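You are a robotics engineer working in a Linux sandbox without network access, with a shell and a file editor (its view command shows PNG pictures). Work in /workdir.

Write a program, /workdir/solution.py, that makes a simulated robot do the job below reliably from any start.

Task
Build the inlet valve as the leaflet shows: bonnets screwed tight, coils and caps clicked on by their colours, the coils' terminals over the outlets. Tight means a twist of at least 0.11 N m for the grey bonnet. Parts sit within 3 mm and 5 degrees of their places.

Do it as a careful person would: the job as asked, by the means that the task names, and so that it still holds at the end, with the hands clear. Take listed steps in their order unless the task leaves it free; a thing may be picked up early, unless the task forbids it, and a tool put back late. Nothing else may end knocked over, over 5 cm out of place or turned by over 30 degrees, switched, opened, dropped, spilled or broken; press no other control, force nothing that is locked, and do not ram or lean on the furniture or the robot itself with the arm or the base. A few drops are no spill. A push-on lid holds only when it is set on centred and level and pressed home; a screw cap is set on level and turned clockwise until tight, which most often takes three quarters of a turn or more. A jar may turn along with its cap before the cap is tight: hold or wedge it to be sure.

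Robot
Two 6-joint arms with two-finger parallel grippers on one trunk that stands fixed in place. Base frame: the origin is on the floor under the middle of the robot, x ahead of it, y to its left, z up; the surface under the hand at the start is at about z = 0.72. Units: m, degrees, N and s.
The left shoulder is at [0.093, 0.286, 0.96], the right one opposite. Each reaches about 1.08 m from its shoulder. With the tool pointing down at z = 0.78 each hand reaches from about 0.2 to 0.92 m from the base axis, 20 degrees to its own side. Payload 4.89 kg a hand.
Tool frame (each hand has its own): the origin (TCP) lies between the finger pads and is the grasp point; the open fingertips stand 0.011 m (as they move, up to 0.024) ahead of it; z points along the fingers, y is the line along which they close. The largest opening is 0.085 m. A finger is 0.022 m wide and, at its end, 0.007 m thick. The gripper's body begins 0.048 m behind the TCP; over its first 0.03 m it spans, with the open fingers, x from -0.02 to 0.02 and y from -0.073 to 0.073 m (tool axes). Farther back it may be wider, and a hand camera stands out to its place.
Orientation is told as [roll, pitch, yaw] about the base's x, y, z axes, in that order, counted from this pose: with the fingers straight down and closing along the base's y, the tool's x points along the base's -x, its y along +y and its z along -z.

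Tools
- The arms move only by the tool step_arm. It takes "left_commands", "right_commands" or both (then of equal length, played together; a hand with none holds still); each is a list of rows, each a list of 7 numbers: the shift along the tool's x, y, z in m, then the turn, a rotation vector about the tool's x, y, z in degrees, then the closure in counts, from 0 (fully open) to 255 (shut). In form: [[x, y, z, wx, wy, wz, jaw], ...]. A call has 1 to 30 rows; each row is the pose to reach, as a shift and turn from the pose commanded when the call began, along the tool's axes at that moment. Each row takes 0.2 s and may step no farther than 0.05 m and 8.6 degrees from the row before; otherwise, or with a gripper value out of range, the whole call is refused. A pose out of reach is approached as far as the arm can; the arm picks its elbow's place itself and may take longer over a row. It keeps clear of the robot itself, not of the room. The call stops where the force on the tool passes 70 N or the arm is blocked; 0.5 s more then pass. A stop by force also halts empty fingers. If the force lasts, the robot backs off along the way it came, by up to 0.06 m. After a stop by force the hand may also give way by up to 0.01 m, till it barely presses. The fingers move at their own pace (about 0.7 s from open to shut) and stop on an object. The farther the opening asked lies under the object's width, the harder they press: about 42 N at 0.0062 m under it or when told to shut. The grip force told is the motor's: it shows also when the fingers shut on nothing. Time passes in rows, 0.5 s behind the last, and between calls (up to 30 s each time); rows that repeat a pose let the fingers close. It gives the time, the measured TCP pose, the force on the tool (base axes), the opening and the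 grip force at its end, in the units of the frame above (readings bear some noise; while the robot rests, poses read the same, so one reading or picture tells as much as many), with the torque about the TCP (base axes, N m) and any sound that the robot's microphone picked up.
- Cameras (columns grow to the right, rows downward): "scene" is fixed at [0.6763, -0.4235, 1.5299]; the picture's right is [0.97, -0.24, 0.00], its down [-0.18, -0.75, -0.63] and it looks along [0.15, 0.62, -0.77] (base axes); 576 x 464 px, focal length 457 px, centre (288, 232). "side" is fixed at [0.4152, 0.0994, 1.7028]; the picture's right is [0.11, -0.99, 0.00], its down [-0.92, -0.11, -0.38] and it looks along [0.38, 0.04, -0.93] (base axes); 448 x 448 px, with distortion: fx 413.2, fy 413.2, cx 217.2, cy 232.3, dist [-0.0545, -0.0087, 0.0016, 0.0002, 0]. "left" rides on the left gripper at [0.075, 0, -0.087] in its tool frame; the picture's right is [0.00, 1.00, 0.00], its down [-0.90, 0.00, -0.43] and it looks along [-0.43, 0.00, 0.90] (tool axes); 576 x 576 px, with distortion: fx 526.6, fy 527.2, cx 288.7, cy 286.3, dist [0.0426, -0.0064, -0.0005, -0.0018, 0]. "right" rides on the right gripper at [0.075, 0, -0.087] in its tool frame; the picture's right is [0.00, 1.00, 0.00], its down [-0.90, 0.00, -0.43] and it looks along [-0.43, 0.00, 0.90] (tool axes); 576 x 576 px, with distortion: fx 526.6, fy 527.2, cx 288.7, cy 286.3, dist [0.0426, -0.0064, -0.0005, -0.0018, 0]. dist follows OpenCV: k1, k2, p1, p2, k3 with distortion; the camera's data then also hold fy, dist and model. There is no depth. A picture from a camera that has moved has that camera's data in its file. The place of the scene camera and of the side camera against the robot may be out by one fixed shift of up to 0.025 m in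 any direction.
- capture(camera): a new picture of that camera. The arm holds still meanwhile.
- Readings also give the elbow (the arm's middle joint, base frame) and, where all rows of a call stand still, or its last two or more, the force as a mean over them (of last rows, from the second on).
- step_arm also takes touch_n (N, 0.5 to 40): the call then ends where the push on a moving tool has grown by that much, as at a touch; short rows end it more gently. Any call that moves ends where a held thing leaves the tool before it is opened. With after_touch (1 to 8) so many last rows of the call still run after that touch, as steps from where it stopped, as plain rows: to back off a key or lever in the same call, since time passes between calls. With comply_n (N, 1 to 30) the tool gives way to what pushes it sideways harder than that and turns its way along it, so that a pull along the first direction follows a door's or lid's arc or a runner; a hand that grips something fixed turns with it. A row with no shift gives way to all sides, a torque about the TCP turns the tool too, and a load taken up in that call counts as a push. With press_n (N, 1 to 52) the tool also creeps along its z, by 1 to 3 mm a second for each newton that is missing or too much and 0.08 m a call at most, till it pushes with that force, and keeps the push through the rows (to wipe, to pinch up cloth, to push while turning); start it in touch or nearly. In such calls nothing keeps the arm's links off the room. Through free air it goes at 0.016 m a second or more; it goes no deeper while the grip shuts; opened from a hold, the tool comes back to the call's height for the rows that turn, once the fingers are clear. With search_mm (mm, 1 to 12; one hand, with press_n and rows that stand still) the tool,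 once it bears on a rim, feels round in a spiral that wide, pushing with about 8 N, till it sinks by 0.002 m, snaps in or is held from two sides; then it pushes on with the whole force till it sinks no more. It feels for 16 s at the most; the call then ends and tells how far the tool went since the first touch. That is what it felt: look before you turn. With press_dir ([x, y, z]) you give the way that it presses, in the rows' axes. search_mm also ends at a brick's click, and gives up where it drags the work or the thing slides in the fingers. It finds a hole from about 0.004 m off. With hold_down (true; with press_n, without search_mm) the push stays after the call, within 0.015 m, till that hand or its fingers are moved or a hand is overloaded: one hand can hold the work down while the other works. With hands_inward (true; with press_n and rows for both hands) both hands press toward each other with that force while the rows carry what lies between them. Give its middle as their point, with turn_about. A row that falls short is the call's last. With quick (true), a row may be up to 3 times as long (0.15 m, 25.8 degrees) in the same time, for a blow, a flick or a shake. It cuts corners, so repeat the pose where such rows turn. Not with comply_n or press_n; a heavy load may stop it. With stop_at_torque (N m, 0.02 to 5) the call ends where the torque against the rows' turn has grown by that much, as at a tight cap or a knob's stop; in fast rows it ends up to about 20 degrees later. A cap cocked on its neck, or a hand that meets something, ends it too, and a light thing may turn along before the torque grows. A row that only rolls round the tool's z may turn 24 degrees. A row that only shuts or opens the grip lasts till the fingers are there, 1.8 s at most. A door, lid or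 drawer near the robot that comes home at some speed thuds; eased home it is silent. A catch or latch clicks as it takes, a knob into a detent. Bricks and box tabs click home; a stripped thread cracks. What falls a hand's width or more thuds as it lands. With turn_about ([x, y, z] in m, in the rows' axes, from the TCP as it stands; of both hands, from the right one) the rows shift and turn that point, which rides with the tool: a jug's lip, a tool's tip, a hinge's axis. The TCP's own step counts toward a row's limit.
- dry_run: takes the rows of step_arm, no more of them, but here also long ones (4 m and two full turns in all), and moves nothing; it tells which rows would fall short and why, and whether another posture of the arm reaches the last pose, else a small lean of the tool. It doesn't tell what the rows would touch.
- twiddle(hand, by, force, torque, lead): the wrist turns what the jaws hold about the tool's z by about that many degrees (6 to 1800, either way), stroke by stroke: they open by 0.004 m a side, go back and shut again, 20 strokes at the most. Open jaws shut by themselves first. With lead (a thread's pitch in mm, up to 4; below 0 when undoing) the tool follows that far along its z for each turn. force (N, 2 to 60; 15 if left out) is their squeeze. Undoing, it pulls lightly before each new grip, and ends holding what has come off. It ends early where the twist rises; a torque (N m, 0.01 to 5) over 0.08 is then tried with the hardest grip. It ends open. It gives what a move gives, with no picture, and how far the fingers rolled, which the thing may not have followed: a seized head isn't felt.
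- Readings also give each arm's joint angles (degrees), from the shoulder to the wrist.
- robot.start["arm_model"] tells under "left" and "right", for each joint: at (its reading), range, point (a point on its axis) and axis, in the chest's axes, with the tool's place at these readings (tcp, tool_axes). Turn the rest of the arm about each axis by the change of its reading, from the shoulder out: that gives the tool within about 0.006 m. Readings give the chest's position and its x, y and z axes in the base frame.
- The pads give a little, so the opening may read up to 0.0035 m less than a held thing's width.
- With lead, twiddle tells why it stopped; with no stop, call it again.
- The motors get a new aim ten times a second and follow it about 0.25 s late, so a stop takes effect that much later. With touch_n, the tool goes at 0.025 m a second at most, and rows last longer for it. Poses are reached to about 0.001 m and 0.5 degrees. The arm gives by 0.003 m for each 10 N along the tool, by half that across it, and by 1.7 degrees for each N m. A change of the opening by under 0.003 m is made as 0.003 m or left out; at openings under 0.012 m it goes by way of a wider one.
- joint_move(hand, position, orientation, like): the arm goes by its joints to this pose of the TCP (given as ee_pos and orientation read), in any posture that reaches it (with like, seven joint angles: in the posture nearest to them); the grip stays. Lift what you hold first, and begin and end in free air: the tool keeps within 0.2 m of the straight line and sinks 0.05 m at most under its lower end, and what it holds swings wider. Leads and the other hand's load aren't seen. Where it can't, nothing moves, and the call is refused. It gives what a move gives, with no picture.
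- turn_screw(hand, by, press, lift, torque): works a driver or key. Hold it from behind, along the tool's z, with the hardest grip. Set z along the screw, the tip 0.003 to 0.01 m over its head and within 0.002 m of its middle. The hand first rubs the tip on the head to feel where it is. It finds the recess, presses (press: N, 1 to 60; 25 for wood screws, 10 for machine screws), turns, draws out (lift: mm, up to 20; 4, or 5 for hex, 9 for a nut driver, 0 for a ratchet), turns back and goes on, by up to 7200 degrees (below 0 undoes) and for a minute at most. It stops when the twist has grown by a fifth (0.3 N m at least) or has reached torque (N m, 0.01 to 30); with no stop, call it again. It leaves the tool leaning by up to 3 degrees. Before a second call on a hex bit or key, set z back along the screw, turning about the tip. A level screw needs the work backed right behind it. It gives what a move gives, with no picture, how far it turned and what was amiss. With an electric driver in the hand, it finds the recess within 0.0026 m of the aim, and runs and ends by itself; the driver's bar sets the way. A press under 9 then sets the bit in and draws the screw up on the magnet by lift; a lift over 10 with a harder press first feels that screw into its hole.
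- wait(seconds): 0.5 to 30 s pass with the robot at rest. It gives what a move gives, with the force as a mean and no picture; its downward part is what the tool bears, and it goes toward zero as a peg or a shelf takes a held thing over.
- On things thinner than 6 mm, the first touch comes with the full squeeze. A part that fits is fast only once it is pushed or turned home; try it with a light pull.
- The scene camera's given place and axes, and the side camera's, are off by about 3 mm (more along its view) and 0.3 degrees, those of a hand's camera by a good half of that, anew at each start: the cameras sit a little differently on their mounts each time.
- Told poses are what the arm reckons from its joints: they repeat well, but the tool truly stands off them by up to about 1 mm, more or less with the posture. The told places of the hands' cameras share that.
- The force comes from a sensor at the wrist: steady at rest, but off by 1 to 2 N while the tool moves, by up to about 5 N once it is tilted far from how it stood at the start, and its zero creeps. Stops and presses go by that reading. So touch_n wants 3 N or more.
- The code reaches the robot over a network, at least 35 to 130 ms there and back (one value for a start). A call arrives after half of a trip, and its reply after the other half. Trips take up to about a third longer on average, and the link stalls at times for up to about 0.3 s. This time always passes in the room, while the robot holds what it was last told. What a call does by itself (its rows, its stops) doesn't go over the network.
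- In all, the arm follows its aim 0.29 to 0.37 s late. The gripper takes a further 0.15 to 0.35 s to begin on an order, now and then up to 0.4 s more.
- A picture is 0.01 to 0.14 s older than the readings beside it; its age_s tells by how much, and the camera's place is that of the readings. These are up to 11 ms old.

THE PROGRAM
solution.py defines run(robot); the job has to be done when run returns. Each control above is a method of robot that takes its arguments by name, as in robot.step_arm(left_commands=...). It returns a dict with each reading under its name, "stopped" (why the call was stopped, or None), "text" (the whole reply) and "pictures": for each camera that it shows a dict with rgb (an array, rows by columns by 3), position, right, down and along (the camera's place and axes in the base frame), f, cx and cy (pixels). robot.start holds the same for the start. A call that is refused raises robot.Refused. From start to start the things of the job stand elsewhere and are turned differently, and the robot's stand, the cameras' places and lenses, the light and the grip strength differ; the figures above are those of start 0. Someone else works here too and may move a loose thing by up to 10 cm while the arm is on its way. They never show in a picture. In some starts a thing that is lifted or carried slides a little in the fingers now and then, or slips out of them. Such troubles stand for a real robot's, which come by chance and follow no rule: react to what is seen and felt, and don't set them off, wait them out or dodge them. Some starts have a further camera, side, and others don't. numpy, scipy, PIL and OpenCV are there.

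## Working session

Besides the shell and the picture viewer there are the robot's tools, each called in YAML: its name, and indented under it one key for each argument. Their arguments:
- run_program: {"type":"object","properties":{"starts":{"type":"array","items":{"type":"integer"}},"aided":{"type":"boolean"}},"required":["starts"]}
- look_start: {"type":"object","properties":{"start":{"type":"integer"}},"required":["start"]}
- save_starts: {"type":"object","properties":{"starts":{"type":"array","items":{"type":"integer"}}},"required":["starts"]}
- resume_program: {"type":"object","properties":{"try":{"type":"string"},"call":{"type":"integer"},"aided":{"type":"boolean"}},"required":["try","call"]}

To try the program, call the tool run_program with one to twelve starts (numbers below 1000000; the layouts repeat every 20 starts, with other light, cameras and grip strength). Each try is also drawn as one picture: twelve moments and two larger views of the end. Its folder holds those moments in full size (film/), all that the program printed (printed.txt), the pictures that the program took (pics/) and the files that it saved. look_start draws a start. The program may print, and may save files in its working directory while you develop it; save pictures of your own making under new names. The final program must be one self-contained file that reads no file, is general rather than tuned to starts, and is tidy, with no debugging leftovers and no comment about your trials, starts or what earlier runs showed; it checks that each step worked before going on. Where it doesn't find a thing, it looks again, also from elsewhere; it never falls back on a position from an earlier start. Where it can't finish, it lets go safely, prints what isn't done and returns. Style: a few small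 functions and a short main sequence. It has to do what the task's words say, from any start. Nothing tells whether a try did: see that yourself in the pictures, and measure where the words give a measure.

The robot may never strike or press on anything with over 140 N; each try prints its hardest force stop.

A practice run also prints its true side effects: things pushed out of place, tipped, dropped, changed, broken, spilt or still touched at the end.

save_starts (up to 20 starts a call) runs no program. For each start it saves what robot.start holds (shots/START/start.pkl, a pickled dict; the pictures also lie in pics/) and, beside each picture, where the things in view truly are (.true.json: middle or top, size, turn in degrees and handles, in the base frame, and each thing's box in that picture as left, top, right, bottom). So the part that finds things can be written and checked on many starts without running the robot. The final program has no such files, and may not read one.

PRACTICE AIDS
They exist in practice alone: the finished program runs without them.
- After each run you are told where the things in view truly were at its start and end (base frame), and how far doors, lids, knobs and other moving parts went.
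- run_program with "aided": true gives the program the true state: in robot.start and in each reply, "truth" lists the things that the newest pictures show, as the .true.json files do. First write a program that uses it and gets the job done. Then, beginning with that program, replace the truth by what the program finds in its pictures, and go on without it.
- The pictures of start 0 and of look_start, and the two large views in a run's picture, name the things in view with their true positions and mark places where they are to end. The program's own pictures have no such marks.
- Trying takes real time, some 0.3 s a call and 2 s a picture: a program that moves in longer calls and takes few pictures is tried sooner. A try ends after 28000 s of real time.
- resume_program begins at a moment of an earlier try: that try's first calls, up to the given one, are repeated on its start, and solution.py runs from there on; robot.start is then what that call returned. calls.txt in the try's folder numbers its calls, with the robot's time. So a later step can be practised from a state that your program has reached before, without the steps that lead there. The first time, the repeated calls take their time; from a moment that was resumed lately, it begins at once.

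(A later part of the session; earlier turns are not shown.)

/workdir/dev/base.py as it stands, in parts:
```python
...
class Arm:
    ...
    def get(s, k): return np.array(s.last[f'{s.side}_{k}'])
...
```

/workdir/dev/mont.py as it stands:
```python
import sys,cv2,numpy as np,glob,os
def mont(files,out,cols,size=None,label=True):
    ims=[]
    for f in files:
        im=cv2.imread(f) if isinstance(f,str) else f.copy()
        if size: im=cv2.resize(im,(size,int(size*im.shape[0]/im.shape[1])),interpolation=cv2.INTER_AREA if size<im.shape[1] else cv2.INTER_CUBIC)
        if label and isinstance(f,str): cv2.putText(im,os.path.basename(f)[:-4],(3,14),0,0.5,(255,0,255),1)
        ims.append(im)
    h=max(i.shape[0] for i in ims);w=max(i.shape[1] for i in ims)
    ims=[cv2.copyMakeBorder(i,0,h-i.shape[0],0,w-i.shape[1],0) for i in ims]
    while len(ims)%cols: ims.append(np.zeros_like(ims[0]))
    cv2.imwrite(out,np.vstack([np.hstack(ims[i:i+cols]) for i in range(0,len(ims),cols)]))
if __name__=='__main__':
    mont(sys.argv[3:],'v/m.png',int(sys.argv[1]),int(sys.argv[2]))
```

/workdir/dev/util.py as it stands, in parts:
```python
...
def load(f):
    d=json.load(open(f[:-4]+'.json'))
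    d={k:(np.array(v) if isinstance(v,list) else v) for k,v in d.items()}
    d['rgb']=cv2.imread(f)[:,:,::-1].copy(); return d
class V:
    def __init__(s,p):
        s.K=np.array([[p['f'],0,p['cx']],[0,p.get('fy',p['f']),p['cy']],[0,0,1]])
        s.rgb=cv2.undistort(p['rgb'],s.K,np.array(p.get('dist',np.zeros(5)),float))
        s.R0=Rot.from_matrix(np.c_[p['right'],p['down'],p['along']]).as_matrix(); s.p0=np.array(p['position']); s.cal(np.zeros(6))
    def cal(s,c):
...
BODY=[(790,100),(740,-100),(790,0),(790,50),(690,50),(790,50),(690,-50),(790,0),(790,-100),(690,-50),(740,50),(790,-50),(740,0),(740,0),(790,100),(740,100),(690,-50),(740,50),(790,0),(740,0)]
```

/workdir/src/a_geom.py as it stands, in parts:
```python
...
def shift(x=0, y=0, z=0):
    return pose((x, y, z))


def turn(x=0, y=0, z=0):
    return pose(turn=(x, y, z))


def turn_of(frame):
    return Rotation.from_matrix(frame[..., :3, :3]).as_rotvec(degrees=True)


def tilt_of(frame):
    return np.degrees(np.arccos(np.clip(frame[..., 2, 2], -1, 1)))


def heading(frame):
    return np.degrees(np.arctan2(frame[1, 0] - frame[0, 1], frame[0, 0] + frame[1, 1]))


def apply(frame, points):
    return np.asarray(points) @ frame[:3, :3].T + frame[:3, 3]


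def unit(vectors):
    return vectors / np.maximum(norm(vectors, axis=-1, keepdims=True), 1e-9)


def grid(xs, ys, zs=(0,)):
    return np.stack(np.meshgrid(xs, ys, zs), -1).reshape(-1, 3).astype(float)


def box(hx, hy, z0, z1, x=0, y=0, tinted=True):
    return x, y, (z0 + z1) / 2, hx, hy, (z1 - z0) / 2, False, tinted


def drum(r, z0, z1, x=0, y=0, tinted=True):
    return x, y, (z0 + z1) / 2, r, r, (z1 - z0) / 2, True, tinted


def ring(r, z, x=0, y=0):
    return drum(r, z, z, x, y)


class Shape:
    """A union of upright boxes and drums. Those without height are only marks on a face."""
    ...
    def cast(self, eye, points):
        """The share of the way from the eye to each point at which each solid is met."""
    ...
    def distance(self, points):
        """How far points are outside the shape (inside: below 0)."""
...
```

View /workdir/v/m.png

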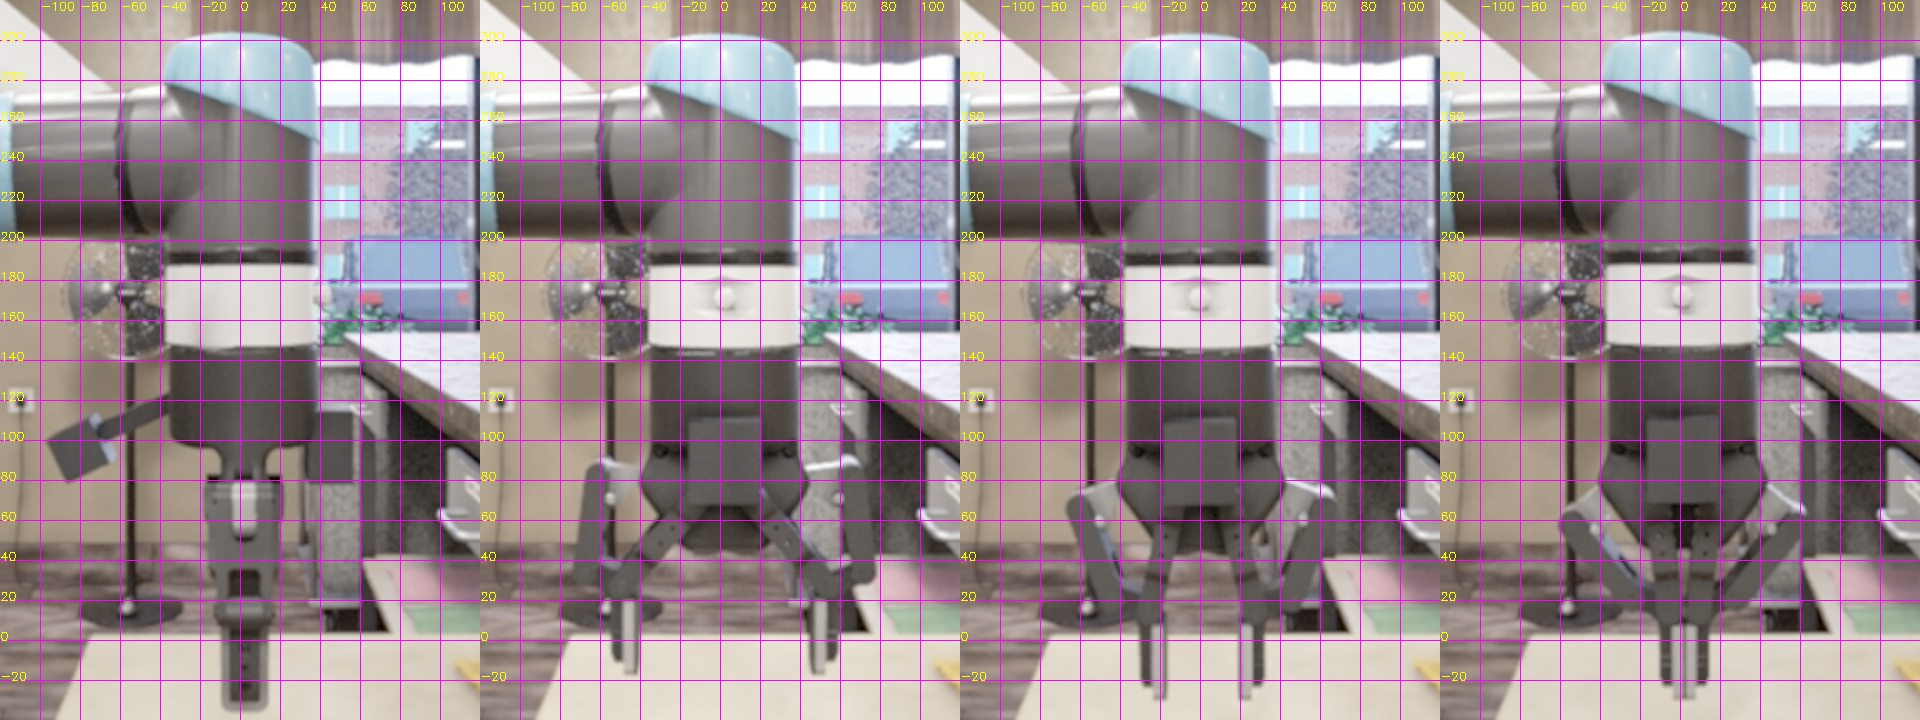

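```bash
cd /workdir; cat > src/b_models.py <<'E'


# ---------------------------------------------------------------- the things

# The valve's frame: its origin is on the table under the middle seat, the outlets point to -x.
MAT_TOP, BLOCK_TOP = 7.7, 35.5
SEATS = {'red': (0, 64), 'yellow': (0, 0), 'blue': (0, -64)}
INLETS = {'red': (52, 32), 'blue': (52, -32)}
VALVE = Shape(
    box(19.6, 86, 10.5, BLOCK_TOP, tinted=False), box(18, 48, 10.5, 28, 38, tinted=False),
    *[drum(16, BLOCK_TOP, 43.5, *at, tinted=False) for at in SEATS.values()],
    *[box(9, 6, 15, 27, -28, y, tinted=False) for _, y in SEATS.values()],
    *[drum(16, 10.5, 38, *at) for at in INLETS.values()],
    *[drum(13.4, 38, 47.6, *at, tinted=False) for at in INLETS.values()])
VALVE_MARKS = Shape(
    *[box(7.4, 22, 10.6, 10.6, -46.4, y) for _, y in SEATS.values()],
    *[ring(6.9, 10.6, 52, y) for y in (-66, 66)],
    *[ring(r, z, *at) for at in SEATS.values() for r, z in ((2.8, 35.7), (16, 43.5))],
    *[ring(r, z, *at) for at in INLETS.values() for r, z in ((9.85, 46.4), (13.4, 47.6))])
MAT = box(158, 327, 0, MAT_TOP, 88)
FIXTURE = Shape(
    MAT, box(62.5, 100, 8, 10.5, 9), *[box(62.5, 1, 10.5, 17, 9, y) for y in (-99, 99)],
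    *[box(6, 18, 8, 15, x) for x in (-61, 79)], *[box(25, 6, 8, 15, 9, y) for y in (-107, 107)],
    *[solid for y in (158, 208, 258) for solid in (drum(10, 8, 19, 24, y), ring(5.7, 19, 24, y))])
TABLE = Shape(box(395, 620, -40, 0, 70))
RAG_AND_LEAFLET = Shape(
    drum(100, 0, 35, 90, -485), drum(85, 0, 70, 90, -490),
    *[box(60, 220, 0, 70 + 66 * i, 322 + 44 * i) for i in range(4)])
STAGING = grid(np.arange(-260, -100, 30), np.arange(-280, 281, 40))


@dataclass(eq=False)
class Kind:
    name: str
    shape: Shape
    lying: float            # how far it is tipped when it lies on its side
    period: int             # the turn about its axis after which it looks alike; 0 if round
    holds: list             # (height, width, turn) at which the pads can take it
    tips: float             # the fingertips' height on it while it is fitted by the first hold
    seat: float             # the height of its foot once fitted
    entry: float            # the height at which its foot first meets what it goes in or on
    push: float             # N to seat it with
    squeeze: float = 10     # the jaws are driven this far under its width
    clicks: bool = False


DIAPHRAGM = Kind(
    'diaphragm', Shape(drum(12, 1, 4), drum(10.8, 0, 1), drum(8.5, 4, 19), ring(6.3, 19), step=2),
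    105, 0, [(16, 17, 0), (12, 17, 0)], tips=10, seat=BLOCK_TOP, entry=43.5, push=5, squeeze=3)
PLUNGER = Kind(
    'plunger', Shape(drum(5, 1.2, 28.8), drum(3.8, 0, 30), step=1.5),
    90, 0, [(24, 10, 0), (18, 10, 0)], tips=15, seat=45, entry=54.5, push=8)
BONNET = Kind(
    'bonnet', Shape(drum(19.2, 0, 11), drum(12.7, 11, 23), drum(8.2, 23, 50.5), drum(6.7, 50.5, 52),
                    ring(17.5, 0)),
    105, 0, [(40, 16.4, 0), (17, 25, 0), (6, 38, 0)], tips=27, seat=BLOCK_TOP, entry=75, push=8)
STRAINER = Kind(
    'strainer', Shape(drum(9.4, 0.5, 9, tinted=False), drum(9.5, 9, 13), box(6.5, 2, 13, 27), step=1.8),
    90, 180, [(22, 4, 0), (22, 13, 90), *[(8, 19, spin) for spin in range(0, 180, 20)]],
    tips=16, seat=34, entry=47.6, push=12)
CAP = Kind(
    'cap', Shape(drum(16.7, 0, 27), ring(14.3, 0)),
    90, 0, [(20, 33.3, 0), (13, 33.3, 0)], tips=6, seat=38, entry=61, push=50, clicks=True)
COIL = Kind(
    'coil', Shape(box(17, 18, 0, 27), ring(8.7, 27), ring(9.5, 0), box(11, 18.8, 0.5, 26.5, tinted=False),
                  box(3, 10, 8, 21.5, -20, tinted=False),
                  *[box(4, 0.5, 12.5, 18.5, -27, y, tinted=False) for y in (-5, 5)], step=3),
    90, 360, [(19, 37.6, 0), (12, 37.6, 0)], tips=6, seat=58.5, entry=87.5, push=50, clicks=True)


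@dataclass(eq=False)
class Part:
    kind: Kind
    colour: str
    pose: np.ndarray
    score: float = 0

    @property
    def middle(self):
        return apply(self.pose, self.kind.shape.centre)


LEAFLET = [Part(kind, colour or own_colour, shift(*at, kind.seat))
           for kind, colour, places in [(DIAPHRAGM, 'black', SEATS), (PLUNGER, 'steel', SEATS),
                                        (BONNET, 'grey', SEATS), (STRAINER, 'orange', INLETS),
                                        (CAP, None, INLETS), (COIL, None, SEATS)]
           for own_colour, at in places.items()]

# The hand, in the tool's frame.
DOWN = turn(y=180)
EYE = np.array([75, 0, -87, 1])
WIDE_OPEN = 85


def tip_depth(opening):
    return np.interp(opening, [18, 32, 45, 65, 85], [24.1, 23.3, 21.6, 17.6, 11])


@lru_cache
def fingers(opening):
    tip, inner = tip_depth(opening), opening / 2
    steps = [(11, 7, 0, 6), (11, 13, 6, 36), (16, 34, 36, 62), (19, 66 - inner, 50, 110)]
    return Shape(*[box(hx, thick / 2, tip - end, tip - begin, y=side * (inner + thick / 2))
                   for hx, thick, begin, end in steps for side in (-1, 1)])


@lru_cache
def hand_balls(opening):
    """Balls (x, y, z, radius) that cover the hand; on the fingers they are mere points."""
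    tip, inner = tip_depth(opening), opening / 2
    balls = [(x, inner + y, tip - back, 0) for x in (-11, -4, 4, 11) for back in (0, 6, 14, 22, 30)
             for y in (0, 13 if back else 7)]
    balls += [(0, inner + 8, tip - 46, 18), (0, inner + 24, tip - 54, 19), (0, 54, -70, 26)]
    balls += [(x, -y, z, radius) for x, y, z, radius in balls]
    balls += [(81, 0, -100, 25), (-44, 10, -96, 21), (-44, -10, -96, 21)]
    return np.array(balls + [(0, 0, z, 48) for z in (-95, -150, -210, -275)], float)
E
cat > src/c_view.py <<'E'


# ---------------------------------------------------------------- seeing

def ramp(values, zero, one):
    return np.clip((values - zero) / (one - zero), 0, 1)


def blur(image, sigma):
    return cv2.GaussianBlur(image, (0, 0), sigma)


def sample(image, pixels):
    return cv2.remap(image, np.float32(pixels), None, cv2.INTER_LINEAR, borderMode=cv2.BORDER_REPLICATE)


class View:
    """An undistorted picture, its camera's place, and the (shape, pose) pairs that hide things."""

    def __init__(self, picture, mount=np.eye(4), white=(1, 1, 1), blinds=()):
        self.lens = np.array([[picture['f'], 0, picture['cx']],
                              [0, picture.get('fy', picture['f']), picture['cy']], [0, 0, 1]])
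        self.size = picture['rgb'].shape[1::-1]
        bend = np.array(picture.get('dist', np.zeros(5)), float)
        pixels, _ = cv2.initUndistortRectifyMap(self.lens, bend, None, self.lens, self.size, cv2.CV_32FC2)
        self.rgb = blur(sample(np.float32(picture['rgb']), pixels), 0.7)
        self.told = pose(1000 * np.array(picture['position']))
        self.told[:3, :3] = np.c_[picture['right'], picture['down'], picture['along']]
        self.mount, self.white, self.blinds, self.tints = mount, white, list(blinds), {}

    @property
    def pose(self):
        return self.told @ self.mount

    @property
    def eye(self):
        return self.pose[:3, 3]

    def project(self, points):
        seen = apply(inv(self.pose), points) @ self.lens.T
        return seen[..., :2] / np.maximum(seen[..., 2:], 1)

    def on_level(self, pixels, z):
        rays = np.c_[pixels, np.ones(len(pixels))] @ inv(self.lens).T @ self.pose[:3, :3].T
        return self.eye + rays * (z - self.eye[2]) / np.minimum(rays[:, 2:], -1e-3)

    def shows(self, points):
        pixels = self.project(points)
        shown = ((pixels > 12) & (pixels < np.subtract(self.size, 12))).all(1)
        for shape, frame in self.blinds:
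            shown &= shape.cast(apply(inv(frame), self.eye), apply(inv(frame), points)).min(1) >= 1
        return shown

    def edges(self, shape, frame):
        """A shape's edge points in sight, their pixels, their normals, and the share that is shown."""
        edges = shape.edges(apply(inv(frame), self.eye))
        shown = self.shows(apply(frame, edges[:, :3]))
        points, along = apply(frame, edges[shown, :3]), edges[shown, 3:] @ frame[:3, :3].T
        pixels = self.project(points)
        return points, pixels, unit(self.project(points + along) - pixels)[:, ::-1] * (1, -1), shown.mean()

    @cached_property
    def tones(self):
        return np.log(self.rgb + 25)

    @cached_property
    def grain(self):
        """Where the picture has sharp edges: their direction at twice its angle."""
        dx, dy = (cv2.Scharr(self.tones, -1, *way, scale=1 / 32) for way in ((1, 0), (0, 1)))
        xx, xy, yy = (dx * dx).sum(2), (dx * dy).sum(2), (dy * dy).sum(2)
        floor = 0.03 ** 2 + 4 * np.median(xx + yy)
        scale = np.maximum(xx + yy, blur(xx + yy, 2)) + floor
        return np.dstack([xx - yy, 2 * xy]) / scale[..., None]

    @cached_property
    def coarse_grain(self):
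        return blur(self.grain, 1.5)

    def tint(self, colour):
        """How well each pixel fits a colour, from 0 to 1."""
        if colour not in self.tints:
            hue, strength, light = cv2.split(cv2.cvtColor(self.rgb / np.float32(self.white) + 4, cv2.COLOR_RGB2HSV))
            if colour == 'black':
                self.tints[colour] = ramp(light, 95, 60) * ramp(strength * light, 20, 11)
            elif colour in ('grey', 'steel'):
                self.tints[colour] = ramp(light, 25, 55) * ramp(strength, 0.2, 0.12)
            else:
                middle, width, least = HUES[colour]
                off = abs((hue - middle + 180) % 360 - 180)
                self.tints[colour] = ramp(off, width + 4, width - 2) * ramp(strength, least - 0.07, least + 0.07)
        return self.tints[colour]


HUES = {'red': (0, 14, 0.3), 'orange': (26, 11, 0.62), 'yellow': (50, 11, 0.48), 'blue': (220, 16, 0.35),
        'green': (175, 30, 0.25)}


def spread_of(shape, frame, view):
    """Pixels on and round a shape, and whether each should show its colour."""
    middle = apply(frame, shape.centre)
    ticks = np.linspace(-1.25, 1.25, 25) * shape.radius
    points = middle + grid(ticks, ticks) @ view.pose[:3, :3].T
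    met = shape.cast(apply(inv(frame), view.eye), apply(inv(frame), points))
    covered = np.isfinite(met).any(1)
    used = (cv2.dilate(np.uint8(covered).reshape(25, 25), np.ones((5, 5))).ravel() > 0) & view.shows(points)
    return view.project(points[used]), (covered & shape.tinted[met.argmin(1)])[used]


def match(shape, colour, frame, views, shifts=np.zeros((1, 3))):
    """How well edges and colour bear a pose out, up to 1, for each of some shifts of it."""
    total, weight, middle = np.zeros(len(shifts)), 0, apply(frame, shape.centre)
    for view in views:
        _, pixels, normals, shown = view.edges(shape, frame)
        if len(pixels) < 8:
            continue
        slide = (view.project(middle + shifts) - view.project(middle))[:, None]
        doubled = np.c_[normals[:, 0] ** 2 - normals[:, 1] ** 2, 2 * normals.prod(1)]
        grain = sample(view.coarse_grain if len(shifts) > 1 else view.grain, pixels + slide)
        score = grain.reshape(len(shifts), -1) @ doubled.ravel() / len(pixels)
        if colour not in (None, 'steel'):
            pixels, inside = spread_of(shape, frame, view)
            signs = np.where(inside, 1 / max(inside.sum(), 1), -1 / max((~inside).sum(), 1))
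            score = (score + (sample(view.tint(colour), pixels + slide) @ signs if len(signs) else 0)) / 2
        total, weight = total + shown * score, weight + shown
    return total / max(weight, 0.8)


def edge_gaps(shape, frame, view, span):
    """For a shape's edge points: the pixels to the picture's edge, how they change, a weight."""
    points, pixels, normals, _ = view.edges(shape, frame)
    if not len(points):
        return points, points, np.zeros(0), np.zeros(0)
    slopes = np.stack([((view.project(points + way) - pixels) * normals).sum(1) for way in np.eye(3)], 1)
    span = max(1.5, span * np.median(norm(slopes, axis=1)))
    steps = np.arange(-int(4 * span) - 8, int(4 * span) + 9) / 4
    profile = sample(view.rgb, pixels[:, None] + normals[:, None] * steps[:, None])
    contrast = norm(profile[:, 8:] - profile[:, :-8], axis=2) / (profile.mean((1, 2))[:, None] + 25)
    peaks = contrast[:, 1:-1] * (contrast[:, 1:-1] >= np.maximum(contrast[:, 2:], contrast[:, :-2]))
    best = (np.minimum(peaks, 0.3) * np.exp(-(steps[5:-5] / span) ** 2)).argmax(1)
    gaps = steps[5:-5][best]
    return points, slopes, gaps, ramp(peaks[np.arange(len(best)), best], 0.04, 0.2)


def settle(shape, frame, views, give, spans=(3, 2, 1.3, 0.8, 0.5), mount_give=(0,) * 6):
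    """Draws a pose onto the pictures' edges.

    give is how far it may be out along and about its own axes, mount_give the same for the camera
    on its mount; the views' mounts are corrected in place."""
    scale, moved = np.r_[give, mount_give].astype(float), np.zeros(12)
    for span in spans:
        rows, gaps, weights = [], [], []
        middle = frame @ shift(*shape.centre)
        for view in views:
            points, slopes, gap, weight = edge_gaps(shape, frame, view, span)
            rows.append(np.hstack([sign * block @ about[:3, :3] for sign, about in ((1, middle), (-1, view.pose))
                                   for block in (slopes, np.radians(np.cross(points - about[:3, 3], slopes)))]))
            gaps.append(gap)
            weights.append(weight)
        rows, gaps, weights, step = np.vstack(rows) * scale, np.hstack(gaps), np.hstack(weights), np.zeros(12)
        for tolerance in (3 * span, 2 * span, 1.2 * span):
            pull = rows.T * weights / (1 + ((rows @ step - gaps) / tolerance) ** 2) / 4
            step = np.linalg.solve(pull @ rows + np.eye(12), pull @ gaps - moved)
        moved, step = moved + step, step * scale
        frame = middle @ pose(step[:3], step[3:6]) @ shift(*-shape.centre)
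        for view in views:
            view.mount = view.mount @ pose(step[6:9], step[9:])
    return frame


def find_mat(views, table_z):
    """The valve's frame, roughly, from the outline of the green mat."""
    points = grid(np.arange(200, 1300, 5), np.arange(-800, 800, 5), [table_z + MAT_TOP])
    green = np.zeros(len(points))
    for view in views:
        green += view.shows(points) * sample(view.tint('green'), view.project(points).reshape(320, -1, 2)).ravel()
    green = cv2.morphologyEx(np.uint8(green > 0.5).reshape(320, -1), cv2.MORPH_OPEN, np.ones((5, 5)))
    count, labels, stats, _ = cv2.connectedComponentsWithStats(green)
    if count < 2:
        return None
    largest = labels.ravel() == 1 + stats[1:, cv2.CC_STAT_AREA].argmax()
    middle, sides, angle = cv2.minAreaRect(np.float32(points[largest, :2]))
    angle = (angle + 90 * (sides[0] > sides[1]) + 90) % 180 - 90
    return pose((*middle, table_z), (0, 0, angle)) @ shift(-MAT[0])
E
cat > src/e_arm.py <<'E'


# ---------------------------------------------------------------- moving

class Arm:
    def __init__(self, robot, side):
        self.robot, self.side, self.reply = robot, side, robot.start
        self.sign = 1 if side == 'left' else -1
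        self.base = 1000 * np.add(robot.start['chest position'], robot.start['arm_model'][side]['point'][0])
        self.opening = WIDE_OPEN
        self.mount, self.white = np.eye(4), np.ones(3)
        self.valve = None       # where this arm's joints and camera make the valve out to be

    def read(self, name):
        return np.array(self.reply[f'{self.side}_{name}'])

    @property
    def tool(self):
        rotation = Rotation.from_euler('xyz', self.read('orientation'), degrees=True)
        return pose(1000 * self.read('ee_pos'), rotation.as_rotvec(degrees=True)) @ DOWN

    @property
    def width(self):
        return round(1000 * float(self.read('grip_width')), 1)

    def wrist(self, tools):
        """For poses of the tool: the wrist's middle, the link that leads to it, the forearm's end."""
        middle = tools[..., :3, 3] - 242 * tools[..., :3, 2]
        x, y = middle[..., 0] - self.base[0], middle[..., 1] - self.base[1]
        swing = np.arctan2(y, x) + self.sign * np.arcsin(134 / np.maximum(np.hypot(x, y), 134))
        across = np.stack([-np.sin(swing), np.cos(swing), 0 * swing], -1)
        link = unit(np.cross(tools[..., :3, 2], across))
        return middle, link, middle - 100 * link + self.sign * 134 * across

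    def roll(self, tools):
        link = self.wrist(tools)[1]
        return np.degrees(np.arctan2((link * tools[..., :3, 1]).sum(-1), -(link * tools[..., :3, 0]).sum(-1)))

    def reaches(self, tools):
        """Whether the arm gets to these poses, and straight up from them to where it travels."""
        end = self.wrist(tools)[2] - self.base
        rise = np.maximum(self.travel_z - tools[..., 2, 3], 0)[..., None] * (0, 0, 1)
        return ((np.maximum(norm(end, axis=-1), norm(end + rise, axis=-1)) < 810)
                & (end[..., 0] > 240) & (abs(self.roll(tools)) < 168))

    @property
    def travel_z(self):
        return self.valve[2, 3] + 150

    def call(self, control, **arguments):
        self.reply = getattr(self.robot, control)(**arguments)
        return self.reply

    def send(self, tools, **options):
        steps, jaw = inv(self.tool) @ np.array(tools), round(255 * (1 - self.opening / WIDE_OPEN))
        rows = [[*map(float, step[:3, 3] / 1000), *map(float, turn_of(step)), jaw] for step in steps]
        return self.call('step_arm', **{f'{self.side}_commands': rows}, **options)

    def line(self, start, goal, pace):
        """Poses a row apart on the straight way, along which the wrist rolls within its range."""
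        shares, swing = np.linspace(0, 1, 200), np.cross(start[:3, 2], goal[:3, 2])
        swing = unit(swing) * np.arctan2(norm(swing), start[:3, 2] @ goal[:3, 2])
        tools = start + shares[:, None, None] * (goal - start)
        tools[:, :3, :3] = Rotation.from_rotvec(np.outer(shares, swing)).as_matrix() @ start[:3, :3]
        rolls = np.linspace(self.roll(start), self.roll(goal), len(shares)) - self.roll(tools)
        tools[:, :3, :3] = tools[:, :3, :3] @ Rotation.from_euler('z', rolls[:, None], degrees=True).as_matrix()
        steps = inv(tools[:-1]) @ tools[1:]
        rows = np.cumsum(np.maximum(norm(steps[:, :3, 3], axis=1) / pace, norm(turn_of(steps), axis=1) / 8) + 1e-6)
        at = np.interp(np.linspace(0, rows[-1], int(rows[-1]) + 2)[1:-1], np.r_[0, rows], np.arange(len(shares)))
        return [tools[int(i)] @ pose(i % 1 * steps[int(i), :3, 3], i % 1 * turn_of(steps[int(i)])) for i in at] + [goal]

    def move(self, *goals, pace=45, **options):
        """Goes through the poses; tells whether it got there without a stop."""
        tools = [tool for start, goal in zip([self.tool, *goals], goals) for tool in self.line(start, goal, pace)]
        tools.append(goals[-1])
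        return not any(self.send(tools[i:i + 22], **options)['stopped'] for i in range(0, len(tools), 22))

    def travel(self, goal):
        """Goes up, across above everything on the table, and down."""
        def raised(tool):
            return shift(z=max(0, self.travel_z - tool[2, 3])) @ tool
        return self.move(raised(self.tool), raised(goal), goal)

    def grip(self, opening):
        self.opening = float(np.clip(opening, 0, WIDE_OPEN))
        self.send([self.tool] * 2)

    def view(self):
        picture = self.robot.capture(camera=self.side)['pictures'][self.side]
        return View(picture, self.mount, self.white, [(fingers(self.width), self.tool)])

    def park(self):
        rest = shift(520, self.sign * 480, self.travel_z + 110) @ DOWN
        if norm(self.tool[:3, 3] - rest[:3, 3]) > 20:
            self.travel(rest)
E
cat > dev/t_mat.py <<'E'
from util import *
for f in 'a_geom b_models c_view'.split(): exec(open(f'src/{f}.py').read())
for s in range(20):
    d=pickle.load(open(f'shots/{s}/start.pkl','rb'))
    o=[]
    for cams in (['scene','left','right'],['scene','left','right','side']):
        T=find_mat([View(d['pictures'][c]) for c in cams],720); o+=[*(T[:2,3]-BODY[s]),heading(T)]
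    print(s,np.round(o,1))
E
python3 dev/t_mat.py
```

```text
0 [ 4.5  0.   0.   7.  -2.5  0. ]
1 [-3. -5.  0. -3. -5.  0.]
2 [ 7. -5.  0.  7. -5.  0.]
3 [ 2.  -2.5  0.   7.  -2.5  0. ]
4 [-5.5  2.5  0.  -5.5  5.   0. ]
5 [  7. -10.   0.   7. -10.   0.]
6 [ 2.  -5.   0.   2.  -7.5  0. ]
7 [ 2.  -7.5  0.   2.  -7.5  0. ]
8 [-3.  5.  0. -3.  5.  0.]
9 [-5.4 -0.9  0.6 -5.4 -0.9  0.6]
10 [ 4.5 -2.5  0.   9.5  0.   0. ]
11 [ 4.5  0.   0.   4.5 -5.   0. ]
12 [ 12.  117.5   0.   12.    2.5   0. ]
13 [9.5 2.5 0.  9.5 2.5 0. ]
14 [-8. -5.  0. -8. -5.  0.]
15 [-0.5  2.5  0.  -0.5  2.5  0. ]
16 [2.  5.  0.  2.  7.5 0. ]
17 [ 2.  -0.   0.  -0.5 -2.5  0. ]
18 [-5.5  0.   0.  -5.5  0.   0. ]
19 [  2.   0.   0. -23.   5.   0.]
```

```bash
cd /workdir; python3 - <<'E'
s=open('src/c_view.py').read()
s=s[:s.index('def find_mat')]+'''def find_mat(views):
    """The valve's frame, roughly, from where the green mat lies."""
    points = grid(np.arange(200, 1400, 8), np.arange(-800, 800, 8), [TABLE_Z])
    green = np.max([view.shows(points) * sample(view.tint('green'), view.project(points)[None])[0]
                    for view in views], 0).reshape(200, -1)
    patch, angles = grid(*[np.arange(-400, 401, 8)] * 2), range(-44, 45, 4)
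    covers = [cv2.filter2D(green, -1, 1.0 * (Shape(box(*MAT[3:5], -1, 1)).distance(
        apply(turn(z=-angle), patch)) < 0).reshape(101, 101), borderType=cv2.BORDER_CONSTANT) for angle in angles]
    angle, spot = divmod(np.argmax(covers), len(points))
    return pose(points[spot], (0, 0, angles[angle])) @ shift(-MAT[0])
'''
open('src/c_view.py','w').write(s)
s=open('src/b_models.py').read()
s=s.replace("MAT_TOP, BLOCK_TOP = 7.7, 35.5","TABLE_Z, MAT_TOP, BLOCK_TOP = 720, 7.7, 35.5")
s=s.replace("WIDE_OPEN = 85\n","WIDE_OPEN = 85\nTRAVEL_Z = TABLE_Z + 150\n")
open('src/b_models.py','w').write(s)
s=open('src/e_arm.py').read()
s=s.replace('''    @property
    def travel_z(self):
        return self.valve[2, 3] + 150

''','').replace('self.travel_z','TRAVEL_Z')
open('src/e_arm.py','w').write(s)
E
sed -i 's/,720)/)/' dev/t_mat.py; time python3 dev/t_mat.py
cat > dev/collect.py <<'E'

import pickle, time
AIMS = np.array([turn(*lean) @ turn(z=yaw) @ DOWN for yaw in range(0, 360, 15)
                 for lean in grid(*[range(-36, 37, 12)] * 2) if norm(lean) < 40])

def look(arm, point, ahead, earlier=(), yaw=None):
    tools = shift(*point) @ AIMS @ shift(z=-ahead)
    tools = tools[arm.reaches(tools)]
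    sights = unit((tools @ EYE)[:, :3] - point)
    cost = tilt_of(tools @ DOWN) + 0.1 * abs(arm.roll(tools) - arm.roll(arm.tool))
    if yaw is not None:
        cost = tilt_of(tools @ DOWN) + 100*tools[:,0,0]
    for view in earlier:
        cost += 3 * np.maximum(0, 42 - np.degrees(np.arccos(np.minimum(sights @ unit(view.eye - point), 1))))
    arm.travel(tools[cost.argmin()])
    return arm.view()

def run(robot):
    np.set_printoptions(precision=2, suppress=True)
    log = []
    cap = robot.capture
    class Rb:
        start = robot.start
        def __getattr__(s, k): return getattr(robot, k)
        def capture(s, camera):
            o = cap(camera=camera); s.pic = o['pictures'][camera]; return o
    rb = Rb()
    arms = [Arm(rb, 'left'), Arm(rb, 'right')]
    def note(tag, arm): log.append((tag, arm.side, rb.pic, arm.tool, arm.width))
    t0 = time.time()
    for arm in arms: arm.park()
    rough = find_mat([View(p) for p in robot.start['pictures'].values()])
    cal = {}
    for arm in arms:
        view = look(arm, apply(rough, (10, 0, 20)), 200); note('valve', arm)
        shifts = grid(*[np.arange(-40, 41, 2)] * 2)
        frames = [rough @ turn(z=a) for a in range(-8, 9, 2)]
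        scores = np.array([match(VALVE_MARKS, None, f, [view], shifts) for f in frames])
        i, j = divmod(scores.argmax(), len(shifts))
        valve = settle(VALVE_MARKS, shift(*shifts[j]) @ frames[i], [view], (5, 5, 3, 0, 0, 3))
        views = [view]
        for ahead in (70, 70, 150):
            views.append(look(arm, apply(valve, (10, 0, 35)), ahead, views[-2:])); note('valve', arm)
        for v in views: v.blinds.append((VALVE, valve))
        arm.opening = 0
        arm.travel(valve @ shift(0, 32 * arm.sign, BLOCK_TOP + 24 + 8) @ DOWN)
        arm.move(arm.tool @ shift(z=14), pace=1.5, touch_n=4)
        z = arm.tool[2, 3] - 24 - BLOCK_TOP
        print('touch z', z, 'seen', valve[2, 3], arm.read('wrist_force'))
        valve[2, 3] = z
        valve = settle(VALVE_MARKS, valve, views, (5, 5, 0, 0, 0, 3), (4, 3, 2, 1.3, .8, .5, .5), (3, 3, 3, .4, .4, .4))
        print(arm.side, scores.max().round(2), valve[:3, 3], heading(valve).round(2), views[0].mount[:3, 3], turn_of(views[0].mount), [match(VALVE_MARKS, None, valve, [v]).round(2) for v in views])
        arm.mount, arm.valve, rough = views[0].mount, valve, valve
        cal[arm.side] = (arm.mount, valve)
        for x, y in [(60, 130), (60, 370), (-90, 370), (-90, 110), (-230, 110), (-230, 370)]:
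            look(arm, apply(valve, (x, y * arm.sign, 0)), 220, yaw=0); note('survey', arm)
        print('t', time.time() - t0, arm.reply['t'])
        for t in robot.start['truth']:
            c = 1000 * np.array(t['centre'])
            if (c[1] - valve[1, 3]) * arm.sign > 0 and (t['tilt'] not in (0, 105) or (t['tilt'] and 'bonnet' not in t['name'])):
                vs = []
                for k in range(2):
                    vs.append(look(arm, c, 75, vs)); note(t, arm)
        arm.park()
    print('t', time.time() - t0, arm.reply['t'])
    pickle.dump((log, cal), open('data.pkl', 'wb'))
E
cat src/a_geom.py src/b_models.py src/c_view.py src/e_arm.py dev/collect.py > solution.py
```

```text
0 [10.  4.  0. 10. -4.  0.]
1 [-4.  4.  0. -4.  4.  0.]
2 [10. -8.  0. 10.  0.  0.]
3 [ 10.  -2.   0.  10. -10.   0.]
4 [ 6.  -2.   0.  -1.8 -0.1  4. ]
5 [ 18. -18.   0.  18. -18.   0.]
6 [ 6. -6.  0.  6. -6.  0.]
7 [ 2.  0.  0.  2. -8.  0.]
8 [10.  -4.   0.   2.2 10.1 -4. ]
9 [ 6.   2.   0.  -1.8  0.1 -4. ]
10 [  4.  -10.    0.   20.2  -8.1   4. ]
11 [10.  2.  0. 10.  2.  0.]
12 [20.2  6.1 -4.  20.2  6.1 -4. ]
13 [12.  0.  0. 12.  8.  0.]
14 [10. -4.  0. 10. -4.  0.]
15 [-4.  4.  0. -4.  4.  0.]
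16 [-2.  2.  0.  6. 10.  0.]
17 [ 4.  6.  0. -4.  6.  0.]
18 [2. 0. 0. 2. 0. 0.]
19 [4. 0. 0. 4. 0. 0.]
real	0m8.081s
user	0m7.293s
sys	0m1.167s
```

run_program:
  starts: [2,8]
  aided: true

```text
start 2: the program ran to its end; ended at 112 s after 58 calls; force stops 0; side effects: none; picture: runs/006_start2/film.png
truly, at the start (base frame, m): black diaphragm middle [0.703, 0.163, 0.73], turned -90.0 degrees; steel plunger middle [0.705, 0.03, 0.735], turned 60.0 degrees; black diaphragm middle [0.821, 0.28, 0.737], turned -81.0 degrees; steel plunger middle [0.777, 0.369, 0.735], turned -155.0 degrees; black diaphragm middle [0.784, 0.232, 0.737], turned -84.0 degrees; steel plunger middle [0.847, 0.365, 0.735], turned -43.0 degrees; orange inlet strainer middle [0.67, -0.055, 0.733], turned 64.0 degrees; orange inlet strainer middle [0.801, -0.278, 0.741], turned -164.0 degrees; grey bonnet middle [0.942, 0.077, 0.742], turned -40.0 degrees; red coil middle [0.891, -0.282, 0.741], turned -90.0 degrees; grey bonnet middle [0.888, 0.212, 0.754], turned -90.0 degrees; yellow coil middle [0.949, -0.12, 0.741], turned 140.0 degrees; grey bonnet middle [0.916, 0.287, 0.742], turned 149.0 degrees; blue coil middle [0.891, -0.212, 0.741], turned -90.0 degrees; red inlet cap middle [0.806, -0.217, 0.742], turned 154.0 degrees; blue inlet cap middle [0.696, -0.194, 0.736], turned 91.0 degrees
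truly, at the end (base frame, m): black diaphragm middle [0.703, 0.163, 0.73], turned -90.0 degrees; steel plunger middle [0.705, 0.03, 0.735], turned 60.0 degrees; black diaphragm middle [0.821, 0.28, 0.737], turned -81.0 degrees; steel plunger middle [0.777, 0.369, 0.735], turned -155.0 degrees; black diaphragm middle [0.784, 0.232, 0.737], turned -84.0 degrees; steel plunger middle [0.847, 0.365, 0.735], turned -43.0 degrees; orange inlet strainer middle [0.67, -0.055, 0.733], turned 64.0 degrees; orange inlet strainer middle [0.801, -0.278, 0.741], turned -164.0 degrees; grey bonnet middle [0.942, 0.077, 0.742], turned -40.0 degrees; red coil middle [0.891, -0.282, 0.741], turned -90.0 degrees; grey bonnet middle [0.888, 0.212, 0.754], turned -90.0 degrees; yellow coil middle [0.949, -0.12, 0.741], turned 140.0 degrees; grey bonnet middle [0.916, 0.287, 0.742], turned 149.0 degrees; blue coil middle [0.891, -0.212, 0.741], turned -90.0 degrees; red inlet cap middle [0.806, -0.217, 0.742], turned 154.0 degrees; blue inlet cap middle [0.696, -0.194, 0.736], turned 91.0 degrees
touch z 720.7 seen 721.1019216146268 [-0.4  0.3  0.6]
left 0.48 [789.82   0.06 720.7 ] 0.03 [-1.8   1.16  1.16] [-0.03  0.04 -0.06] [array([0.75]), array([0.71]), array([0.67]), array([0.8])]
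t 43.98897099494934 45.8
touch z 719.7 seen 723.1055490642077 [-1.2 -0.9  4.3]
right 0.55 [789.36   0.72 719.7 ] -0.04 [ 0.25 -0.01  3.63] [-0.07 -0.02 -0.05] [array([0.81]), array([0.72]), array([0.73]), array([0.8])]
t 100.66089153289795 98.5
t 114.51859092712402 111.5

start 8: the program ran to its end; ended at 119 s after 62 calls; force stops 0; side effects: none; picture: runs/006_start8/film.png
truly, at the start (base frame, m): black diaphragm middle [0.69, 0.045, 0.729], turned -68.0 degrees; steel plunger middle [0.787, 0.021, 0.743], turned 5.0 degrees; black diaphragm middle [0.796, 0.248, 0.73], turned 8.0 degrees; steel plunger middle [0.669, 0.114, 0.735], turned 140.0 degrees; black diaphragm middle [0.783, 0.306, 0.729], turned -19.0 degrees; steel plunger middle [0.609, 0.218, 0.735], turned 11.0 degrees; orange inlet strainer middle [0.748, -0.393, 0.741], turned -60.0 degrees; orange inlet strainer middle [0.668, -0.097, 0.733], turned 27.0 degrees; grey bonnet middle [0.947, -0.017, 0.742], turned 177.0 degrees; red coil middle [0.891, -0.382, 0.741], turned -90.0 degrees; grey bonnet middle [0.888, 0.112, 0.754], turned -90.0 degrees; yellow coil middle [0.929, -0.188, 0.741], turned 78.0 degrees; grey bonnet middle [0.854, 0.23, 0.738], turned -177.0 degrees; blue coil middle [0.958, -0.319, 0.741], turned 68.0 degrees; red inlet cap middle [0.709, -0.341, 0.738], turned -95.0 degrees; blue inlet cap middle [0.771, -0.237, 0.742], turned 26.0 degrees
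truly, at the end (base frame, m): black diaphragm middle [0.69, 0.045, 0.729], turned -68.0 degrees; steel plunger middle [0.787, 0.021, 0.743], turned 5.0 degrees; black diaphragm middle [0.796, 0.248, 0.73], turned 8.0 degrees; steel plunger middle [0.669, 0.114, 0.735], turned 140.0 degrees; black diaphragm middle [0.783, 0.306, 0.729], turned -19.0 degrees; steel plunger middle [0.609, 0.218, 0.735], turned 11.0 degrees; orange inlet strainer middle [0.748, -0.393, 0.741], turned -60.0 degrees; orange inlet strainer middle [0.668, -0.097, 0.733], turned 27.0 degrees; grey bonnet middle [0.947, -0.017, 0.742], turned 177.0 degrees; red coil middle [0.891, -0.382, 0.741], turned -90.0 degrees; grey bonnet middle [0.888, 0.112, 0.754], turned -90.0 degrees; yellow coil middle [0.929, -0.188, 0.741], turned 78.0 degrees; grey bonnet middle [0.854, 0.23, 0.738], turned -177.0 degrees; blue coil middle [0.958, -0.319, 0.741], turned 68.0 degrees; red inlet cap middle [0.709, -0.341, 0.738], turned -95.0 degrees; blue inlet cap middle [0.771, -0.237, 0.742], turned 26.0 degrees
touch z 721.1999999999999 seen 722.2456869609152 [-0.1  0.   1.2]
left 0.37 [ 789.44 -101.18  721.2 ] -0.14 [2.13 0.6  1.81] [-0.11 -0.06  0.11] [array([0.72]), array([0.73]), array([0.7]), array([0.7])]
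t 44.790955781936646 48.3
touch z 720.4000000000001 seen 720.4965456116652 [-0.1  0.1  0.8]
right 0.5 [789.6  -99.52 720.4 ] 0.21 [0.44 0.33 0.14] [-0.04 -0.02 -0.08] [array([0.8]), array([0.73]), array([0.75]), array([0.8])]
t 104.2194275856018 106.7
t 116.58573865890503 118.7
```

```bash
cd /workdir; ls runs runs/*start8
```

```text
runs:
002_start0
003_start0
004_start0
005_start0
006_start2
006_start8

runs/006_start8:
calls.txt
data.pkl
film
film.png
pics
printed.txt
solution.py
```

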